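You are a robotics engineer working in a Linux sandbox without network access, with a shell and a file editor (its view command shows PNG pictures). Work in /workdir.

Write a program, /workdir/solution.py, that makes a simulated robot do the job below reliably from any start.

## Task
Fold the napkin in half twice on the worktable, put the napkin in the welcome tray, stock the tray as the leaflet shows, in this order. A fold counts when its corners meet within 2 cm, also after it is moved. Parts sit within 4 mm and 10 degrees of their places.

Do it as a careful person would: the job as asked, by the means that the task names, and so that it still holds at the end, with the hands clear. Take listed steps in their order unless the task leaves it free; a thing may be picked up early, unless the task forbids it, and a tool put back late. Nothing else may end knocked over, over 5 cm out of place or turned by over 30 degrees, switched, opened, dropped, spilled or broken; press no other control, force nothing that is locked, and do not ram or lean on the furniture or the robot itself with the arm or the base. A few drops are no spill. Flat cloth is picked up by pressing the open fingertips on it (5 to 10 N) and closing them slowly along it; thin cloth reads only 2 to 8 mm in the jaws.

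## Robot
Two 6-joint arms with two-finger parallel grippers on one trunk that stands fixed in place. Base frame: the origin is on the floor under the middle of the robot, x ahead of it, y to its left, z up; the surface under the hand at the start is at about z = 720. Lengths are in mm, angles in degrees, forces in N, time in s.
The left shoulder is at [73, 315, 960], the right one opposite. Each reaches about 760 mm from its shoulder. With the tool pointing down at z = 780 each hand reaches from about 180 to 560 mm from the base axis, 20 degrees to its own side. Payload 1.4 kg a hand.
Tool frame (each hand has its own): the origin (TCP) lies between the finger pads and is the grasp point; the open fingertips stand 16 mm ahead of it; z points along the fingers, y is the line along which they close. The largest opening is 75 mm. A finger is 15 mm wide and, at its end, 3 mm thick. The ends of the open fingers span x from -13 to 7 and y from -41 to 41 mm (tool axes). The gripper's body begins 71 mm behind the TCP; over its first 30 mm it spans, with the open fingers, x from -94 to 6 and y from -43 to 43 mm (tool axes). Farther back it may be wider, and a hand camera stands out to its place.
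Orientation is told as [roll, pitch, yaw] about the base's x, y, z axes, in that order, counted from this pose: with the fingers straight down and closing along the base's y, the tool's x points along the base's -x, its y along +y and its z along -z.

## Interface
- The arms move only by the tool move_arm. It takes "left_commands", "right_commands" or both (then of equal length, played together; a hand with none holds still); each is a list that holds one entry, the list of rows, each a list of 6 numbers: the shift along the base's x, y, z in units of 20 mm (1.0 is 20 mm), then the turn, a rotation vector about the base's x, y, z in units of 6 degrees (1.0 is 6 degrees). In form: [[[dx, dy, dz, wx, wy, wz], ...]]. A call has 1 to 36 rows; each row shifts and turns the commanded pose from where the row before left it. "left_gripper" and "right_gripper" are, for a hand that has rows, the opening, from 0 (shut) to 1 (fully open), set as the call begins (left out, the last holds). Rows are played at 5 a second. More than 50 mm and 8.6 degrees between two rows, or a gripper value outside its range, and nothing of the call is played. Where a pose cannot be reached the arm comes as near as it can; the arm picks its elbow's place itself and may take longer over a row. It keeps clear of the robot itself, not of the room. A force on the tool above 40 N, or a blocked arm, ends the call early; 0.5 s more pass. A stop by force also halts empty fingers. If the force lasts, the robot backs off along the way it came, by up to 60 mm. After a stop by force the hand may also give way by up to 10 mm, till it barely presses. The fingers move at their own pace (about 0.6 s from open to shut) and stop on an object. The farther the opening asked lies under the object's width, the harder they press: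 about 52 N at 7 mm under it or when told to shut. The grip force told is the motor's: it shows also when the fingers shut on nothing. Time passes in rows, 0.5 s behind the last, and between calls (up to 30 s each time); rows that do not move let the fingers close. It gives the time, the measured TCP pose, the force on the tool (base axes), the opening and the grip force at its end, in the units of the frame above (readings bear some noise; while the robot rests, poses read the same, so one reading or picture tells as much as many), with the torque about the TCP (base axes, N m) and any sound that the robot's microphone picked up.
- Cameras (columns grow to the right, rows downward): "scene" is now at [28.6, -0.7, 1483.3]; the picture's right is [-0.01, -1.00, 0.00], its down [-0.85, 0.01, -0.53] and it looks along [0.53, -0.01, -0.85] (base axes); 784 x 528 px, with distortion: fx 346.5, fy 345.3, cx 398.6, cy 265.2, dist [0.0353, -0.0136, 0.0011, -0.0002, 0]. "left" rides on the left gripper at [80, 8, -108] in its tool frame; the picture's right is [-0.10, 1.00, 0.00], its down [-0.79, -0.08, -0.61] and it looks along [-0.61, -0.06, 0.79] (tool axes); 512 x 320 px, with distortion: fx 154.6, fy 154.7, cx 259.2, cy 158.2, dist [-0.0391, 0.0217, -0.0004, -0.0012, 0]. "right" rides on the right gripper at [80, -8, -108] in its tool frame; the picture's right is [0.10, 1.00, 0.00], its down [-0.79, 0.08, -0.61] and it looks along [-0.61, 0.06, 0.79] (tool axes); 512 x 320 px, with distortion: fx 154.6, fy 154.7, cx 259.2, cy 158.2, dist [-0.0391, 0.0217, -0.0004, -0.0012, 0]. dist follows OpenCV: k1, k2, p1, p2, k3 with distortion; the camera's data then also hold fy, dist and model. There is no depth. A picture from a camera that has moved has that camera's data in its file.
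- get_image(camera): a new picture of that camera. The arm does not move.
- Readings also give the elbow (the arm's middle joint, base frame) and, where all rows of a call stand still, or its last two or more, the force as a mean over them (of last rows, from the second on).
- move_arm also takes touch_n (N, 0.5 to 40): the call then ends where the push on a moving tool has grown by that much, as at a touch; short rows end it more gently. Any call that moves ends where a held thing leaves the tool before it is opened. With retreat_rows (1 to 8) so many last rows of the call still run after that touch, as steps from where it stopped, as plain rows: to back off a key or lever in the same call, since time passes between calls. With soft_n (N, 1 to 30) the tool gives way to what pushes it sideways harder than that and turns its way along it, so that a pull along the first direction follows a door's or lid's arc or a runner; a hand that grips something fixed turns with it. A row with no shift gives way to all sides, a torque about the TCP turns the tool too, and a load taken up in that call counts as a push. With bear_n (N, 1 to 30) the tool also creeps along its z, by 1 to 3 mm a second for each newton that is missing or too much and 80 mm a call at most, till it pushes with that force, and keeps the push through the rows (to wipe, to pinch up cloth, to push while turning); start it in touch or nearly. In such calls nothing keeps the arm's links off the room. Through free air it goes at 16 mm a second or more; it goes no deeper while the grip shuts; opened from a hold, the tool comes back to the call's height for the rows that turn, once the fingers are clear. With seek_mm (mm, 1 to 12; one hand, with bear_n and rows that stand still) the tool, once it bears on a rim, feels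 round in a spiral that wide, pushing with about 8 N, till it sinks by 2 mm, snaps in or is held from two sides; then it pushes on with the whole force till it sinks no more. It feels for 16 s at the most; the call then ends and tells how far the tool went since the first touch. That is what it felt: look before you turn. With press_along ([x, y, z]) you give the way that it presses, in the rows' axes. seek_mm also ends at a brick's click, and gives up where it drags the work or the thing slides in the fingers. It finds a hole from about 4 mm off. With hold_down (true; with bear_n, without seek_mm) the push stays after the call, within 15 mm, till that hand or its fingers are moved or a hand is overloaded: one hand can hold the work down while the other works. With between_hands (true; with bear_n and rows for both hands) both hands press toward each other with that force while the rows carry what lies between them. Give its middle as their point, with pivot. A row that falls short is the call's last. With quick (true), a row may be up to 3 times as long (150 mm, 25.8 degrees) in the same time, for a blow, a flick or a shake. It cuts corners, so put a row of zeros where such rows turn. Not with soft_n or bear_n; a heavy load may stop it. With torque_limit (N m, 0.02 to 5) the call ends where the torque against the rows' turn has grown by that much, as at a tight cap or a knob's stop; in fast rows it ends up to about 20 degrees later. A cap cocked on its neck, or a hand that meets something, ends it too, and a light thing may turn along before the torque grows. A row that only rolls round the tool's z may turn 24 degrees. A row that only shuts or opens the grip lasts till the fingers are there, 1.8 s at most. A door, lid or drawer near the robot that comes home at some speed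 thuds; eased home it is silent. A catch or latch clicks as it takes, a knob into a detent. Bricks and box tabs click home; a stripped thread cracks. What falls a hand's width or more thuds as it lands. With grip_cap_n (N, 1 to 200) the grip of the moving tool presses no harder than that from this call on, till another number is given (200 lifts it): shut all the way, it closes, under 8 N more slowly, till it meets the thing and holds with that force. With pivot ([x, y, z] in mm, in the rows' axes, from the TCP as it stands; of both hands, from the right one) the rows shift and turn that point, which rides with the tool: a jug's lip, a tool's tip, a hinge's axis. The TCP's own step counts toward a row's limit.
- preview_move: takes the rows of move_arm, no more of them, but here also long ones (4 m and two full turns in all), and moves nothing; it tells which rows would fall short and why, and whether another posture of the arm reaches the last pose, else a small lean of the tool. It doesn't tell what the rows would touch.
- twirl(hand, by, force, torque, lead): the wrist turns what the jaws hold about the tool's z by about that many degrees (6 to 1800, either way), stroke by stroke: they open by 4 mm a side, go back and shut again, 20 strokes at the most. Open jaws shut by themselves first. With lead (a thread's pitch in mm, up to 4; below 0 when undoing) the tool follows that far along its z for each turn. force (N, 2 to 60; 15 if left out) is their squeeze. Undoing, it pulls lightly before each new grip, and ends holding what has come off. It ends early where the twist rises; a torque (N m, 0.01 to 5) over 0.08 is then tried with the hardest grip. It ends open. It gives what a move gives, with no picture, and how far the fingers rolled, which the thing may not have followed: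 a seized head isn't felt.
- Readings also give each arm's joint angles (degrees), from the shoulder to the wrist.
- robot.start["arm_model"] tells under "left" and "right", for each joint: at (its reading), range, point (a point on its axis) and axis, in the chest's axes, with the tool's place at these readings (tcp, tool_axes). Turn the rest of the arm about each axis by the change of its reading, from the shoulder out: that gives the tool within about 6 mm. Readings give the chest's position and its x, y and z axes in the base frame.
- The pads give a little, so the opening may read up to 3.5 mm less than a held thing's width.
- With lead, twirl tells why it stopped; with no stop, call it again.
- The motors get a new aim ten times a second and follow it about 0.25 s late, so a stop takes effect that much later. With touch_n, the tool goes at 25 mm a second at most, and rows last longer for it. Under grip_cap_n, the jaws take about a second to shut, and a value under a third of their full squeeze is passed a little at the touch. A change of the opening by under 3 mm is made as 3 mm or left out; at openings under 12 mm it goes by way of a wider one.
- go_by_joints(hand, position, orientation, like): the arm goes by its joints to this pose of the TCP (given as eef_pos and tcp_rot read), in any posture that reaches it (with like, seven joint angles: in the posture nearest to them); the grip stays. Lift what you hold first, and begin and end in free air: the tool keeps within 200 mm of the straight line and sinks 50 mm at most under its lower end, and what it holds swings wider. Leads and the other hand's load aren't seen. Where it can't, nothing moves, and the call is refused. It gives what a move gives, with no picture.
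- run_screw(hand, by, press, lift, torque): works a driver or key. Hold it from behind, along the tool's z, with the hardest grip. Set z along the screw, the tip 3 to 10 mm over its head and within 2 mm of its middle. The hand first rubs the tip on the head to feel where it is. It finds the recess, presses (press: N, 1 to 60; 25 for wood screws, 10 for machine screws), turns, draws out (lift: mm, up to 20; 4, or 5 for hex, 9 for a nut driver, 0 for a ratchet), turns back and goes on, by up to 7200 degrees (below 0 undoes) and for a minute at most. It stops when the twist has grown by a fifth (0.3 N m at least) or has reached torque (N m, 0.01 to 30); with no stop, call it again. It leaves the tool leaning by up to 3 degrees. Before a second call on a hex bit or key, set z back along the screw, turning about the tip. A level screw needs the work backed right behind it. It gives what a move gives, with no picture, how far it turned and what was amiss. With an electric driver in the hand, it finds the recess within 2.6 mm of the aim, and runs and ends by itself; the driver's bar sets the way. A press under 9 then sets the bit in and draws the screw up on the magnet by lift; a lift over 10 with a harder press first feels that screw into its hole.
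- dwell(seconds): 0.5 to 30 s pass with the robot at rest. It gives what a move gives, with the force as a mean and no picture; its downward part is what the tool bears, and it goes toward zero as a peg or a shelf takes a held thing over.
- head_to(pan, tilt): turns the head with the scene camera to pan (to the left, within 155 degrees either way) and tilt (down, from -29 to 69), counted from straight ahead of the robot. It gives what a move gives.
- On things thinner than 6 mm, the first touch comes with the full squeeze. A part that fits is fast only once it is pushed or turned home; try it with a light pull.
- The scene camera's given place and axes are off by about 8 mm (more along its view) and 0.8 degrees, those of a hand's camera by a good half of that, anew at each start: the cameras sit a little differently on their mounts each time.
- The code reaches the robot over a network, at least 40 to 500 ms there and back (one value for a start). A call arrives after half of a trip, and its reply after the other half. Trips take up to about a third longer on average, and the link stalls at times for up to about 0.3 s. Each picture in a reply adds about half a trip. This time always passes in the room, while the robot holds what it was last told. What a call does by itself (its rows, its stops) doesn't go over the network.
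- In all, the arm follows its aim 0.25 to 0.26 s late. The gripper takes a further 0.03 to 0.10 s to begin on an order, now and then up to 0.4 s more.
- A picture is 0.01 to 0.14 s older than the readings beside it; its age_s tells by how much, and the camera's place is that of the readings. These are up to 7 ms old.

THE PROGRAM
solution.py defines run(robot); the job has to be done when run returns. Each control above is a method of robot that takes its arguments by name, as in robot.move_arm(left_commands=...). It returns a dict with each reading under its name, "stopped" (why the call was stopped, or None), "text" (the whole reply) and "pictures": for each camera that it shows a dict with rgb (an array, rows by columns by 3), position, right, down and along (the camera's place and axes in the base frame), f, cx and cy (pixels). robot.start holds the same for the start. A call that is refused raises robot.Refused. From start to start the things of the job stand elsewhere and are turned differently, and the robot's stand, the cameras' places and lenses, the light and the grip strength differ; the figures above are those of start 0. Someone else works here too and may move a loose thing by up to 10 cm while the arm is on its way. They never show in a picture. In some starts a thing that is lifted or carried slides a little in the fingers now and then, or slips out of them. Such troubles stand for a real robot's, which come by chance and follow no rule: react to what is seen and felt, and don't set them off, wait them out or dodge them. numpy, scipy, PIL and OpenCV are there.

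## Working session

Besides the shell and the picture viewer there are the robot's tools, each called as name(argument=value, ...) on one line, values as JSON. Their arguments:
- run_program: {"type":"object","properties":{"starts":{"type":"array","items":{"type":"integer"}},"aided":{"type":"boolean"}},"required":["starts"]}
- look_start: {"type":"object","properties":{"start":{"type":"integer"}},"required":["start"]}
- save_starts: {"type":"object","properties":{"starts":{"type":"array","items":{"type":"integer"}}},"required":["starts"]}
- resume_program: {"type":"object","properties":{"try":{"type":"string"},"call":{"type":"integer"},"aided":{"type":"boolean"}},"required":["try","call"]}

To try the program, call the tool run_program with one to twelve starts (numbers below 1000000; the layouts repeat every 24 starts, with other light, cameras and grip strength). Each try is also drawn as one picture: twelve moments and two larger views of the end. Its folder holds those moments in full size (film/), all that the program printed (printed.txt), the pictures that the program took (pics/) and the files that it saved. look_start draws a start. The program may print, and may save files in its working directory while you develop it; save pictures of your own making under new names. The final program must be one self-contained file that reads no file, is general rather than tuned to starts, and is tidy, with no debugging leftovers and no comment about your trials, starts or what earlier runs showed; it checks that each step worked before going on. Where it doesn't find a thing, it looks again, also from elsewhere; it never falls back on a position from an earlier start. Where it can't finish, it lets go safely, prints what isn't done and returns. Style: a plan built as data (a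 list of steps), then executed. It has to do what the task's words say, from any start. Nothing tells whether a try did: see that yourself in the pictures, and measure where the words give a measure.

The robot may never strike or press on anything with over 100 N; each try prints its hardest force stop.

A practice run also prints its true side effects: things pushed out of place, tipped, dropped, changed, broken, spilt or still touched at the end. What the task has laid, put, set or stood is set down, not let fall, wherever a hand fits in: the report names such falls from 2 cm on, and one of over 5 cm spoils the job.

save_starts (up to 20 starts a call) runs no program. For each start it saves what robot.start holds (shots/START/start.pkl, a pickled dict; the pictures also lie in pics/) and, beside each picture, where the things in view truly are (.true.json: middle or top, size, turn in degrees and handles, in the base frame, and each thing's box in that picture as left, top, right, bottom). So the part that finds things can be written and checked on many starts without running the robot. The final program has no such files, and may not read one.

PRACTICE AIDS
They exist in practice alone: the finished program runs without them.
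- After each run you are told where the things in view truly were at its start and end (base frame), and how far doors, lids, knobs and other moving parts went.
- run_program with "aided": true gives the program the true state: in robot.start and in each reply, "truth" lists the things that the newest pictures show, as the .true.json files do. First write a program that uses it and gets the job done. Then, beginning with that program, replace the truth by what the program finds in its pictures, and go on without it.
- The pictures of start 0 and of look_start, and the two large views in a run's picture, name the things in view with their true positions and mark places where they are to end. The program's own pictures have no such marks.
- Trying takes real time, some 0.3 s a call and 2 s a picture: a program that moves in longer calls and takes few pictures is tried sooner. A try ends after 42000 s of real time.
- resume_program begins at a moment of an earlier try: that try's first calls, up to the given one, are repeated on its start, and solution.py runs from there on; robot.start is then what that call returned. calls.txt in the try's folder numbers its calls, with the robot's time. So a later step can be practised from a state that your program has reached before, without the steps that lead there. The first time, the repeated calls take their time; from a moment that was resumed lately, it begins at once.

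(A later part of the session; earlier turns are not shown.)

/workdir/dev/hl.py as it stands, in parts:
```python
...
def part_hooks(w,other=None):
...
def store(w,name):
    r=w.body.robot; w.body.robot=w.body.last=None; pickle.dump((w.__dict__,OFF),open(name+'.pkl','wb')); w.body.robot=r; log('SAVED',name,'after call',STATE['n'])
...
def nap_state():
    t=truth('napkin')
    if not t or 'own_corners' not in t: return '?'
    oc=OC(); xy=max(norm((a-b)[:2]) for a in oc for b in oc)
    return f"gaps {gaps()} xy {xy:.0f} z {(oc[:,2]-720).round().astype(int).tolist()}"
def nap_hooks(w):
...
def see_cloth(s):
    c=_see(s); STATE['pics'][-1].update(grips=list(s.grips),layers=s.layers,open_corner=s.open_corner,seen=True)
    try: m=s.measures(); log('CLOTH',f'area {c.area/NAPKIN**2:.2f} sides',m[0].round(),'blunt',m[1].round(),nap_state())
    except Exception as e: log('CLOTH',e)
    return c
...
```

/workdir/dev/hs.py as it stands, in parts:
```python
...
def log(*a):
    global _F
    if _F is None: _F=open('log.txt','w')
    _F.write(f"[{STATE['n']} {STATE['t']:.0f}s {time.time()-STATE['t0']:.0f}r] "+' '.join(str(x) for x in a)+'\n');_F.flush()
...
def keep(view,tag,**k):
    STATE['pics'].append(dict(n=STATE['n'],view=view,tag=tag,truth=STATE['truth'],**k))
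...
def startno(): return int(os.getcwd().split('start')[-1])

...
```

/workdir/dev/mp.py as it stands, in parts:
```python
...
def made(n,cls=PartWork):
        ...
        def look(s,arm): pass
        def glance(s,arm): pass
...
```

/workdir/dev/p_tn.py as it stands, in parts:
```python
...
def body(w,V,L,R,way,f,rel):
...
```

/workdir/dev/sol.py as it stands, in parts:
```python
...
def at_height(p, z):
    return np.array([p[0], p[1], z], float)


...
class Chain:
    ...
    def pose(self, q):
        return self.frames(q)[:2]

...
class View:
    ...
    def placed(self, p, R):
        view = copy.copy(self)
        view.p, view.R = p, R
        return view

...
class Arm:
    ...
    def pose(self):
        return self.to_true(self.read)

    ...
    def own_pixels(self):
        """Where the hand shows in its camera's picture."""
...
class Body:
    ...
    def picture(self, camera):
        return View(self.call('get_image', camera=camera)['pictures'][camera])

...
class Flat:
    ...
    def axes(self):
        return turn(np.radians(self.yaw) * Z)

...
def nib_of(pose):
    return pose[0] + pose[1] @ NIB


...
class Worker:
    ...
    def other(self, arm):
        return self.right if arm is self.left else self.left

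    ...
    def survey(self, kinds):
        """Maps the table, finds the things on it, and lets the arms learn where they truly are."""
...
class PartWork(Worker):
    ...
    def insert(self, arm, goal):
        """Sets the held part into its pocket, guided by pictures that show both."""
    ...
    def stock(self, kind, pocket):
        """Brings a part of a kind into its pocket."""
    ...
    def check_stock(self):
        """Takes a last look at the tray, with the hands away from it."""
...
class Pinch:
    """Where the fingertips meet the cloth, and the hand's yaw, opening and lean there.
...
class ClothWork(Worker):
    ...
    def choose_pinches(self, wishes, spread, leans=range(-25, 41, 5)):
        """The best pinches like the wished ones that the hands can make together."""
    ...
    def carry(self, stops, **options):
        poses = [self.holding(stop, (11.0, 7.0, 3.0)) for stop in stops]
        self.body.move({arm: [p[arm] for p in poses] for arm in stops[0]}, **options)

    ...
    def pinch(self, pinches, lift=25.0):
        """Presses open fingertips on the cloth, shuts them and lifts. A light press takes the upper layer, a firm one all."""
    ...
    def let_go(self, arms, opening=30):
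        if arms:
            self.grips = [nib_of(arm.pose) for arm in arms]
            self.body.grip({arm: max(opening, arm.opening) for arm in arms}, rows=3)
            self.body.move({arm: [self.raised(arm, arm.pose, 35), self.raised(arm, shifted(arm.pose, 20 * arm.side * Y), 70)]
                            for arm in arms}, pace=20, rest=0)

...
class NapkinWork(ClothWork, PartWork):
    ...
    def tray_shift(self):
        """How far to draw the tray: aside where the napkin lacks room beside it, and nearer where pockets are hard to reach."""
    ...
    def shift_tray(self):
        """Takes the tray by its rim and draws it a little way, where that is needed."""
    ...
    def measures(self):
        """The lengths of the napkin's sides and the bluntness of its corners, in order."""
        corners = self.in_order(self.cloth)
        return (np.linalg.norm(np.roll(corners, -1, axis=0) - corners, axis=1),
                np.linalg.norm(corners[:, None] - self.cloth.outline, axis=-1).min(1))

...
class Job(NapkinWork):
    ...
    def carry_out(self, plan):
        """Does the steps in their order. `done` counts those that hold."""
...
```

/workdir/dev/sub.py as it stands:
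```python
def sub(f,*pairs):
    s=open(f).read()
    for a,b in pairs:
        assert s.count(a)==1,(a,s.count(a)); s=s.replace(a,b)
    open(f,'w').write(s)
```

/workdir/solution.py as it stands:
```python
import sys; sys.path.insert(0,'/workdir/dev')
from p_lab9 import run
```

```bash
cd /workdir/dev; cat hs.py; cat nl.sh; cat src/g_cloth.py
```

```text
"""dev harness: logging wrappers round the built module"""
import sys,pickle,time,os,traceback
sys.path.insert(0,'/workdir/dev')
import sol
from sol import *
np.set_printoptions(precision=1,suppress=True,linewidth=200)
_F=None; STATE=dict(n=0,t=0,truth=None,t0=time.time(),pics=[])
def log(*a):
    global _F
    if _F is None: _F=open('log.txt','w')
    _F.write(f"[{STATE['n']} {STATE['t']:.0f}s {time.time()-STATE['t0']:.0f}r] "+' '.join(str(x) for x in a)+'\n');_F.flush()
_call=Body.call
def call(self,control,**k):
    r=_call(self,control,**k); STATE['n']+=1; self.last=r if 'left_eef_pos' in r else getattr(self,'last',None); STATE['t']=r.get('time_s',STATE['t'])
    if r.get('truth') is not None: STATE['truth']=r['truth']
    if control!='preview_move':
      for l in r['text'].split('\n'):
        if any(w in l for w in('reach','sound','touch','left the','slip','heard')): log('   !',l[:160])
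    if r['stopped']: log('   stopped',r['stopped'])
    return r
Body.call=call
def truth(name):
    T=[t for t in STATE['truth'] or [] if t['name']==name and 'centre' in t]
    return T[0] if T else None
def ypl(R):
    a=Rotation.from_matrix(R@DOWN.T).as_euler('xyz',degrees=True); return np.array([a[2],-a[1],a[0]])
def keep(view,tag,**k):
    STATE['pics'].append(dict(n=STATE['n'],view=view,tag=tag,truth=STATE['truth'],**k))
_look=Body.look
def look(self,arm,*a,**k):
    v=_look(self,arm,*a,**k); fit,w,g,sp=self.last_fit
    log(f'  look {arm.name} fit {fit:.2f} innov',w.p-g.p,np.degrees(turn_of(w.R@g.R.T)),'resid',w.p-v.p,'at',arm.pose[0],ypl(arm.pose[1]),'mount',arm.mount,f'{arm.tip_match:.2f}')
    keep(v,arm.name,pose=arm.pose,read=arm.read,opening=arm.opening,fit=fit,raw=w)
    return v
Body.look=look
def dump(): pickle.dump(STATE['pics'],open('pics.pkl','wb'))
def guarded(f):
    def run(robot):
        if 'arm_model' not in robot.start:
            pass
        try: f(robot)
        except Exception: log(traceback.format_exc()); print('EXC',traceback.format_exc()[-300:])
        finally: dump()
    return run

def setup(robot):
    """aided dev start: park, level, map in the true frame"""
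    b=Body(robot)
    b.play({a:a.along_joints(a.joints(park(a))) for a in b.arms}); b.call('head_to',pan=0,tilt=58)
    head,mid=level_on_table(b.picture('scene'))
    off=flat(mid-[t for t in STATE['truth'] if t['name']=='worktable'][0]['top'][:2]); log('map off',off)
    head=head.moved(-off); M=TableMap(mid-off[:2])
    t=truth('welcome tray'); d=(M.points-t['centre'])@turn(np.radians(t['yaw'])*Z)
    cov=(abs(d[...,0])<140)&(abs(d[...,1])<200); M.add(head,cov)
    return b,head,M,cov
def park(a): return np.array([150,a.side*555,1000.]),tool(a.side*70,10)
def startno(): return int(os.getcwd().split('start')[-1])

def tsolids():
    if STATE.get('sid') is not STATE['all']: STATE['sid']=STATE['all']; STATE['sol']=_tsolids()
    return STATE['sol']
def _tsolids():
    out=[]
    for t in STATE['all']:
        if 'centre' in t and 'size' in t and t['name']!='napkin':
            R=turn(np.radians(t['yaw'])*Z); h=np.array(t['size'])/2; c=np.array(t['centre'])
            if t.get('tilt',0)>45: h=np.array([h[2],h[2],h[0]]) if 'flask' not in t['name'] else np.array([45,45,20])
            if t['name']=='welcome tray': out+=Tray(c,t['yaw']).solids(); continue
            if 'leaflet' in t['name']: out.append(Solid(c+[50,0,0],R,h-[0,50,0])); continue
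            out.append(Solid(c,R,h))
    return out
def aided(cls,robot):
    class W(cls):
        def things(s): return tsolids()
    globals()['W']=W; W.__qualname__='W'; W.__module__='hs'
    w=W(robot); w.park(); w.body.call('head_to',pan=0,tilt=58)
    head,mid=level_on_table(w.body.picture('scene')); STATE['all']=STATE['truth']
    off=flat(mid-[t for t in STATE['truth'] if t['name']=='worktable'][0]['top'][:2]); log('map off',off)
    w.head=head.moved(-off); w.table=M=TableMap(mid-off[:2])
    t=truth('welcome tray'); d=(M.points-t['centre'])@turn(np.radians(t['yaw'])*Z)
    w.covered=(abs(d[...,0])<122)&(abs(d[...,1])<186); M.add(w.head,w.covered)
    w.N=N=np.array(truth('napkin')['centre'])
    for d,z,yaw in [((-90,135),900,25),((-40,135),890,-10),((-100,125),800,-20)]:
        w.travel({a:w.leaned(a,at_height(N+[d[0],a.side*d[1],0],z),tool(-a.side*yaw)) for a in w.arms})
        for a in w.arms: w.look(a)
    return w
def save(w,name):
    r=w.body.robot; w.body.robot=w.body.last=None; pickle.dump((w.__dict__,STATE['all']),open(name+'.pkl','wb')); w.body.robot=r; log('SAVED',name,'after call',STATE['n'])
def resumed(cls,robot,path):
    class W(cls):
        def things(s): return tsolids()
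    w=W.__new__(W); w.__dict__,STATE['all']=pickle.load(open(path,'rb')); w.body.robot=robot; return w
def nap(tag=''):
    t=truth('napkin')
    if t: log('NAP',tag,t['top_z'],t['lies_open'],np.array(t['own_corners']).astype(int).tolist())
    return t
if hasattr(sol,'Worker'):
    _ov=Worker.overview
    def ov(s):
        v=_ov(s); keep(v,'scene'); nap(); return v
    Worker.overview=ov
    _gr=Body.grip
    def gr(s,o,*a,**k):
        r=_gr(s,o,*a,**k); log('  grip',*[f'{x.name} {x.opening} {x.squeeze}N nib {nib_of(x.pose)} {ypl(x.pose[1])} F {x.force}' for x in o]); return r
    Body.grip=gr
def variant():
    L=open('/workdir/dev/variants.txt').read().strip().split('\n'); open('/workdir/dev/variants.txt','w').write('\n'.join(L[1:])); log('VARIANT',L[0]); return eval(L[0])
def OC(): return np.array(truth('napkin')['own_corners'],float)
def gaps():
    oc=OC(); return [round(norm(oc[i]-oc[j])) for i,j in ((0,1),(2,3),(1,2),(3,0),(0,2),(1,3))]
def hooks(w):
    def hook(tag,pinches=None):
        if tag=='plan':
            STATE['pics'][-1]['poses']=[p.pose for p in pinches.values()]; log('PLAN',[(p.point.round(),round(p.yaw),p.lean) for p in pinches.values()]); return
        log('  ',tag,*[f'{a.name[0]} open {a.opening} nib {nib_of(a.pose)}' for a in w.arms])
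        if tag in('hang','over','down'): w.overview(); STATE['pics'][-1]['tag']=tag
        if tag in ('hang',):
            for a in w.arms:
                if a.opening<74 or nib_of(a.pose)[2]<740: keep(w.body.picture(a.name),'h'+tag)
    sol.HOOK=hook
def see(w,tag):
    c=w.see_cloth(); STATE['pics'][-1]['cloth']=c; log('SEE',tag,'area',round(c.area/NAPKIN**2,2),'sides',c.sides().round(),'true',truth('napkin')['lies_open'],gaps(),OC()[:,2]-720); return c
def ccw():
    oc=OC(); oc[:,2]=720; return oc[np.argsort([bearing(p-oc.mean(0)) for p in oc])]

def ttray():
    t=[t for t in STATE['all'] if t['name']=='welcome tray' and 'centre' in t][0]; return Tray(np.array(t['centre']),t['yaw'])
def old_resumed(cls,robot,path,start):
    w=resumed(cls,robot,path); s=pickle.load(open(f'/workdir/shots/{start}/start.pkl','rb'))
    for a in w.arms:
        a.chain=Chain(s['arm_model'][a.name],np.array(s['chest position'])); a.weights=None
    w.body.call('dwell',seconds=.5); return w
#!/bin/bash
# compact napkin log
for r in "$@"; do echo == $r; grep -E "CLOTH|DID|TROUBLE|NAPKIN DONE|stopped|PICK|FAIL|Traceback" /workdir/runs/$r/log.txt | python3 -c "
import sys,re
last=None; out=[]
for l in sys.stdin:
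    n=l.split()[0][1:]
    if 'CLOTH' in l:
        m=re.search(r'area (\S+) sides \[(.*?)\] blunt \[(.*?)\] (gaps \[.*?\])?',l)
        if not m: out.append(l.strip()[:60]); continue
        if m[4]==last and last: continue
        last=m[4]; a=float(m[1]); f=lambda s:','.join(s.replace('.',' ').split())
        out.append(f'{n}:{m[1][1:]}'+(f'({f(m[2])}|{f(m[3])})' if a>0.87 else '')); keep=f'({f(m[2])}|{f(m[3])})'
    elif 'DID' in l:
        w=l.split(); g=re.search(r'gaps \[(.*?)\] xy (\d+)',l); g=g and g[1].split(', ')
        out.append(f'{w[4].upper()}={w[5][0]}'+(keep+' g'+','.join(map(str,sorted(map(int,g))[:2] if w[4] in('fold_once','swivel') else [max(map(int,g))])) if w[4]!='spread' and g else '')+'\n   ')
    elif 'TROUBLE' in l: out.append('T:'+l.split('TROUBLE ')[1].split('[')[0][:44].strip())
    elif 'stopped' in l: out.append(n+':STOP'+(re.search(r'\d+ N',l) or [l[20:70]])[0])
    elif 'PICK' in l: out.append('pick:'+l.split()[5])
    else: out.append(l.strip()[:100]+'\n')
print(' '.join(out))
"; done
# ---------------------------------------------------------------- seeing the napkin

NAPKIN = 291.5
CHECK = 27.3


@dataclass
class Bend:
    """A convex bend of an outline: its point, the ways along the outline from it, and its angle."""
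    point: np.ndarray
    ahead: np.ndarray
    behind: np.ndarray
    angle: float
    index: int

    @property
    def inward(self):
        return heading(bearing(self.ahead) + self.angle / 2)

    @property
    def hold(self):
        """Where to pinch it, and the hand's yaw."""
        inset = np.clip(19 / np.tan(np.radians(self.angle / 2)), 15, 38)
        return self.point + inset * self.inward, bearing(self.inward)


@dataclass
class Cloth:
    """The napkin's outline on the table, counter-clockwise, a point every two millimetres.

    `weave` holds, for each point, four times the direction of the checks beside it as a complex number.
    """
    outline: np.ndarray
    weave: np.ndarray
    mask: np.ndarray
    points: np.ndarray = None
    redness: np.ndarray = None

    def phase(self, point, across):
        """How far a point lies beyond the middle of the nearest red stripe, counted along `across`."""
        d = self.points - point
        weights = np.exp(-(d @ across / 20) ** 2 / 2 - (d @ np.cross(Z, across) / 25) ** 2 / 2)
        return -np.angle((weights * self.redness) @ np.exp(2j * np.pi * (d @ across) / CHECK)) * CHECK / (2 * np.pi)

    def on_border(self, points, across):
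        """The points moved along `across` onto the nearest border between a red and a white stripe."""
        phases = np.array([self.phase(point, across) for point in points])
        border = np.sign(np.sin(2 * np.pi * phases / CHECK).sum()) * CHECK / 4
        return [point + wrap(border - phase, CHECK) * across for point, phase in zip(points, phases)]

    @property
    def area(self):
        return cv2.contourArea(self.outline[:, :2].astype(np.float32))

    @property
    def middle(self):
        m = cv2.moments(self.outline[:, :2].astype(np.float32))
        return np.array([m['m10'] / m['m00'], m['m01'] / m['m00'], TABLE_Z])

    def corners(self):
        """The corners of the four straight sides that fit the outline best: near right, far right, far left, near left."""
        box = cv2.boxPoints(cv2.minAreaRect(self.outline[:, :2].astype(np.float32))).astype(float)
        box = np.c_[box, np.full(4, TABLE_Z)]
        box = box[np.argsort([bearing(p - box.mean(0)) for p in box])]
        sides, tangents = [], np.roll(self.outline, -2, axis=0) - np.roll(self.outline, 2, axis=0)
        for a, b in zip(box, np.roll(box, -1, axis=0)):
            u = unit(b - a)
            n = np.cross(Z, u)
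            s, d = (self.outline - a) @ u, (self.outline - a) @ n
            near = (np.abs(s / norm(b - a) - 0.5) < 0.42) & (d < 0.4 * np.abs((box - a) @ n).max()) & (tangents @ u > 6.5)
            slope, offset = np.polyfit(s[near], d[near], 1) if near.sum() > 5 else (0, 0)
            sides.append((a + offset * n, u + slope * n))
        return np.array([p + u * np.linalg.lstsq(np.c_[u, -v], q - p, rcond=None)[0][0]
                         for (p, u), (q, v) in zip(sides[-1:] + sides[:-1], sides)])

    def sides(self):
        """The lengths of the right, far, left and near side."""
        corners = self.corners()
        return np.linalg.norm(np.roll(corners, -1, axis=0) - corners, axis=1)

    def bends(self):
        n = 14
        ahead, behind = (np.roll(self.outline, k, axis=0) - self.outline for k in (-n, n))
        angles = np.degrees(np.arctan2(np.cross(ahead, behind)[:, 2], (ahead * behind).sum(1))) % 360
        bends = []
        for i in np.flatnonzero((angles == ndimage.minimum_filter1d(angles, 2 * n + 1, mode='wrap')) & (angles < 165)):
            sides = [self.outline.take(i + way * np.arange(4, 24), axis=0, mode='wrap') for way in (1, -1)]
            u, v = (unit(side[10:].mean(0) - side[:10].mean(0)) for side in sides)
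            along = np.linalg.lstsq(np.c_[u, -v], sides[1].mean(0) - sides[0].mean(0), rcond=None)[0][0]
            tip = sides[0].mean(0) + along * u - self.outline[i]
            bends.append(Bend(self.outline[i] + unit(tip) * min(norm(tip), 6), u, v, (bearing(v) - bearing(u)) % 360, i))
        return [bend for bend in bends if bend.angle < 165]

    def alignment(self, indices, way):
        """How well the checks beside these points of the outline follow a direction, from -1 to 1."""
        return (self.weave.take(indices, mode='wrap') * np.exp(-4j * np.radians(bearing(way)))).real.mean()

    def squareness(self, bend):
        """How much a bend looks like one of the napkin's own corners, from 0 to 1."""
        steps = np.arange(4, 24)
        aligned = min(self.alignment(bend.index + steps, bend.ahead), self.alignment(bend.index - steps, bend.behind))
        return np.clip(aligned / 0.6, 0, 1) * np.clip((35 - abs(bend.angle - 88)) / 20, 0, 1)

    def hems(self):
        """Stretches of the outline between two bends as (merit, start, end). Long, straight ones along the checks are best."""
        found = []
        for a, b in itertools.permutations(self.bends(), 2):
            chord = b.point - a.point
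            part = np.arange(a.index, a.index + (b.index - a.index) % len(self.outline)) % len(self.outline)
            if 110 < norm(chord) < 1.25 * NAPKIN and 2 * len(part) < 1.5 * norm(chord):
                off = np.abs((self.outline[part] - a.point) @ np.cross(Z, unit(chord)))
                merit = norm(chord) * (0.3 + 0.7 * self.alignment(part, chord)) - 2.5 * off.mean()
                merit += sum(50 * self.squareness(bend) - 0.4 * max(bend.angle - 100, 0) for bend in (a, b))
                found.append((merit - 3 * max(norm(chord) - NAPKIN - 14, 0), a, b))
        return sorted(found, key=lambda hem: -hem[0])

    def far_sides(self):
        """For a heap: pairs of bends, far enough apart for two hands, as (merit, right, left). The farthest are best."""
        return [(2 * (a.point[0] + b.point[0]), a, b) for a, b in itertools.permutations(self.bends(), 2)
                if b.point[1] - a.point[1] > 105]


def stripe_phase(view, hidden_by, point, across):
    """How far a point of flat cloth lies beyond the middle of the nearest red stripe in a hand's picture."""
    s, d = np.meshgrid(np.arange(-1.5 * CHECK, 1.5 * CHECK + 0.1, 0.5), np.arange(-14, 15.0))
    uv = view.project(point + s[..., None] * across + d[..., None] * np.cross(Z, across))
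    L, shown = logs(sample(view.rgb, uv)), sample(hidden_by.astype(np.float32), uv) < 0.01
    waves = np.stack([np.ones_like(s), np.cos(2 * np.pi * s / CHECK), np.sin(2 * np.pi * s / CHECK)], -1)
    _, cos, sin = np.linalg.lstsq(waves[shown], (L[..., 0] - L[..., 1])[shown], rcond=None)[0]
    HOOK('stripes', math.hypot(cos, sin), sample(view.rgb, uv) * shown[..., None], view)
    if math.hypot(cos, sin) < 0.03:
        raise Trouble('the napkin is not where it was seen')
    return -math.atan2(sin, cos) * CHECK / (2 * np.pi)


def find_cloth(view, table, ignored, height):
    """The largest patch of red and white checks on the table, outside the `ignored` cells; None if there is none."""
    points = table.points + (height - TABLE_Z) * Z
    uv = view.project(points)
    L = logs(sample(view.rgb.astype(np.float32), uv))
    red, yellow = blur(L[..., 0] - L[..., 1], 0.5), blur(L[..., 1] - L[..., 2], 0.6)
    wood = table.known & view.shows(uv)
    paler = np.median(yellow[wood]) - yellow
    pale = (paler > 0.165) & (L.max(-1) > 3.7) & view.shows(uv) & ~ignored
    checks = shrink(pale & (red > np.median(red[wood]) + 0.3), 1)
    count, labels, stats, _ = cv2.connectedComponentsWithStats(shrink(grow(pale & grow(checks, 15), 1), 2).astype(np.uint8))
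    if count < 2 or stats[1:, 4].max() * CELL ** 2 < 6000:
        return None
    core = ndimage.binary_fill_holes(grow(labels == 1 + stats[1:, 4].argmax(), 2) & pale)
    around = grow(core, 12) & ~grow(core, 6) & ~pale & ~ignored
    white = shrink(core, 1) & (red < local_mean(red, shrink(core, 1), 6))
    level = local_mean(yellow, around, 8)
    share = (level - yellow) / np.maximum(level - local_mean(yellow, white, 6), 0.1)
    mask = ndimage.binary_fill_holes(shrink(core, 2) | grow(core, 5) & (share > 0.5) & ~ignored)
    mask = grow(shrink(mask, 1), 1)
    fine = cv2.resize(blur(mask, 0.8), None, fx=2, fy=2) > 0.5
    contour = max(cv2.findContours(fine.astype(np.uint8), cv2.RETR_EXTERNAL, cv2.CHAIN_APPROX_NONE)[0], key=len)[:, 0]
    line = table.low + (contour[:, ::-1] - 0.5) * CELL / 2
    line = ndimage.gaussian_filter1d(line, 1.5, axis=0, mode='wrap')
    if cv2.contourArea(line.astype(np.float32), True) < 0:
        line = line[::-1]
    marks = np.r_[0, np.cumsum(np.linalg.norm(np.diff(line, axis=0), axis=1))]
    line = resampled(line, marks, np.arange(0, marks[-1], 2))
    cells = tuple(np.clip((line - table.low) / CELL, 0, np.array(mask.shape) - 1).astype(int).T)
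    inner = shrink(mask, 1)
    pattern = (red - local_mean(red, inner, 5)) * inner
    ways, power = np.arange(0, 180, 15), []
    for way in ways:
        phase = points @ heading(way) * 2 * np.pi / CHECK
        power.append(blur(blur(pattern * np.cos(phase), 6) ** 2 + blur(pattern * np.sin(phase), 6) ** 2, 4)[cells])
    weave = np.exp(4j * np.radians(ways)) @ power / (np.sum(power, axis=0) + 1e-9)
    weave /= np.abs(weave) + 0.15
    return Cloth(np.c_[line, np.full(len(line), TABLE_Z)], weave, mask, table.points[inner], pattern[inner])
```

```bash
cd /workdir/dev; cat > p_lab10.py <<'E'
import sys; sys.path.insert(0,'/workdir/dev')
from hl import *
LIMIT=2700
def late(): return time.time()-STATE['t0']>LIMIT
class Late(BaseException): pass
def heap_away(w):
    c=w.see_cloth(); A=w.right
    Q=w.choose_pinches({A:Pinch(c.middle,0,70,press=6)},80); w.pinch(Q,60)
    R=A.pose[1]; bed=w.tray.bed-25*w.tray.axes[:,1]
    w.carry([{A:(at_height(nib_of(A.pose),900),R)},{A:(at_height(bed,900),R)},{A:(at_height(bed,750),R)}],pace=30,loaded=True); w.let_go([A],70)
def parts(w):
    w.survey([k for k,_ in STOCK]); w.shift_tray()
    try: heap_away(w)
    except Trouble as e: log('heap',e)
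    for k,p in STOCK:
        store(w,f'before{p}')
        try: w.stock(k,p)
        except Trouble as e: log('FAIL',k.name,e)
    w.check_stock()
def napkin(w):
    plan=PLAN[:7+startno()%2]
    while True:
        w.carry_out(plan); log('NAPKIN DONE',nap_state()); w.handlings=0; plan=plan[-5-startno()%2:]
        if time.time()-STATE['t0']>LIMIT-400: return
class Lab(Job):
    def observe(s):
        if late(): raise Late
        super().observe()
    def is_packet(s): return (np.abs(s.measures()[0]-143)<19).all()
    def fold_again(s):
        store(s,f"fold2_{STATE['n']}"); Job_fold_again(s)
    def pat(s):
        Job_pat(s)
        for a in STATE['P']: keep(s.glance(a),'closeup',pose=a.pose,hand=a.own_pixels()); s.look(a)
Job_fold_again,Job_pat=Job.fold_again,Job.pat
for st in PLAN:
    if st.shape is Job.is_packet: st.shape=Lab.is_packet
    if st.work is Job.fold_again: st.work=Lab.fold_again
    if st.work is Job.pat: st.work=Lab.pat
def stage_hooks(w,other):
    def hook(tag,*a):
        other(tag,*a)
        if tag in('pressed','shut','lifted','hang','down') and any(p.exact for p in STATE.get('P',{}).values()):
            keep(w.body.picture('scene').placed(w.head.p,w.head.R),'stage',stage=tag,layers=w.layers,pinches=list(STATE['P'].values()),poses=[x.pose for x in STATE['P']],openings=[x.opening for x in STATE['P']])
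            if tag in('shut','lifted') and w.layers==2:
                for x in w.arms: keep(w.glance(x),'hstage',stage=tag,arm=x.name,pose=x.pose,hand=x.own_pixels())
            log('  STAGE',w.layers,tag,nap_state())
    return hook
def go(robot,mode):
    w=Lab(robot); part_hooks(w,stage_hooks(w,nap_hooks(w)))
    try: mode(w)
    except Late: log('LATE')
@guarded
def run(robot): go(robot,parts if startno()//24%2 else napkin)
E
python -c "import p_lab10"; cat mp.py | head -60; (timeout 500 python mp.py 7 8 2>&1 | cut -c1-700)
```

```text
"""mock run of the parts job on the stored head pictures"""
import sys,time; from mock import *; from pv import layout,tl,KN
from multiprocessing import Pool
np.set_printoptions(precision=0,suppress=True)
STEPS=[(FLASK,0),(CRANBERRY,1),(APRICOT,2),(HONEY,3),(HEART,6),(BELL,5),(CUP,4),(CUP,7)]
H={}
for h in pickle.load(open('heads.pkl','rb')): H.setdefault(h['n']%24,h)
Hold.seen=lambda s,*a:s
def made(n,cls=PartWork):
    hs.log=lambda *a:None; m=Mock(n); h=H[n]
    class W(cls):
        def look(s,arm): pass
        def glance(s,arm): pass
        def sight(s,arm,part): pass
        def overview(s): return h['view']
        def rack_in(s,arm,view,rack,part,shifts=0): return rack
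        def in_pocket(s,*a): return None,True
        def off_border(s,*a): return 0.
        def see_hold(s,*a): pass
        def make(s,part,planner):
            def pl():
                t=time.time(); mv=planner(); s.note.append(f'{part.kind.name[:5]}{"~"*int(part.lying)}:'+(f'{mv.arm.name[0]}{hs.ypl(mv.pick.pose[1])[1]:.0f}>{"P" if mv.goal.pocket is not None else "S" if mv.goal.pose[1][2,2]>.7 else "L"} c{mv.cost:.0f}' if mv else 'NONE')+(f' {time.time()-t:.0f}s' if time.time()-t>2 else ''))
                if mv: m.held=mv.hold.width; m.cur=part
                return mv
            return cls.make(s,part,pl)
    w=W(m); w.note=[]; w.wanted=[k for k,_ in STEPS]; w.head=h['view']; w.table=TableMap(h['mid']); w.table.add(w.head,w.table.known); w.find_large_things(w.head); w.table.known&=~w.covered(w.head.p)
    w.observe(); w.observe=w.park; m.w=w; m.cur=None; m.solids=lambda:w.solids(m.cur) if not m.fresh() else []
    m.fresh=lambda:False; return w,m
def one(n):
    t0=time.time(); w,m=made(n); w.cloth=None; t1=time.time(); lev=[]
    def hook(tag,*a):
        if tag=='trouble': w.note.append('!'+str(a[0]))
        if tag=='level': lev.append(int(a[0]))
        if tag=='set': pass
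    sol.HOOK=hook
    try:
        for k,p in STEPS: w.stock(k,p)
    except Trouble as e: w.note.append('FAIL '+str(e))
    except Exception: w.note.append(traceback.format_exc()[-400:])
    return f'{n}: cpu {t1-t0:.0f}+{time.time()-t1:.0f} fits {w.tray.fit:.2f} {w.board.fit:.2f} {w.leaflet.fit:.2f} '+' | '.join(dict.fromkeys(w.note))+f' lev {max(lev or [0])} '+m.report()
if __name__=='__main__':
    with Pool(2) as P:
        for r in P.imap(one,[int(a) for a in sys.argv[1:]] or sorted(H)): print(r[:900],flush=True)
7: cpu 7+8 fits 1.00 0.88 0.69 flask:l30>S c1 | flask:r45>P c3 | !the pocket for the cranberry jar is out of reach | FAIL the pocket for the cranberry jar is out of reach lev 60 gap 365  room 6  j3 36 short 0 t 71
8: cpu 7+36 fits 1.00 0.77 0.69 flask:l5>S c0 | flask:r40>P c2 | cranb:l25>S c1 | cranb:r50>P c4 2s | apric:r40>P c4 2s | honey:l-10>S c2 | honey:r45>P c5 | heart~:l1>L c2 5s | heart~:r44>S c6 | heart:r25>P c2 | bell:r35>P c6 | cup~:l-24>L c3 7s | cup~:l-30>S c5 2s | cup:r20>P c2 | cup:l-0>S c0 | cup:r30>P c3 lev 150 gap 204  room -0 (right finger vs 17@[ 632. -564.  750.] nib [ 615. -611.  749.] in ['make', 'insert', 'release', 'move']) j3 32 short 0 t 607
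```

```bash
cd /workdir/dev; python - <<'E'
from sub import sub
sub('mp.py',("w.cloth=None; t1=time.time()","w.cloth=None; w.tray=replace(w.tray,centre=w.tray.centre+w.tray_shift()); t1=time.time()"),("def made(n,cls=PartWork)","def made(n,cls=Job)"))
E
(timeout 500 python mp.py 7 20 2>&1 | cut -c1-700); echo "import sys; sys.path.insert(0,'/workdir/dev')
from p_lab10 import run" > /workdir/solution.py
```

```text
7: cpu 6+14 fits 1.00 0.88 0.69 flask:l30>S c1 | flask:r40>P c2 | cranb:l35>S c2 | cranb:r55>P c8 2s | apric~:r45>S c3 | apric:r55>P c6 | !the pocket for the honey jar is out of reach | FAIL the pocket for the honey jar is out of reach lev 150 gap 309  room 5  j3 26 short 0 t 222
20: cpu 6+15 fits 0.98 0.95 0.69 flask:l30>S c1 | flask:r35>P c2 | cranb~:r42>S c6 | cranb:r25>P c2 | apric:r30>P c2 | honey:l5>S c1 | honey:r-0>P c0 | heart:l0>S c0 | heart:r5>P c0 | bell:r40>P c4 | cup:l-0>S c0 | cup:r30>P c4 | cup~:l33>S c10 2s | cup:r-5>P c1 lev 110 gap 181  room -7 (right finger vs 6@[ 523. -553.  729.] nib [ 541. -582.  734.] in ['make', 'insert', 'release', 'move']) j3 31 short 0 t 515
```

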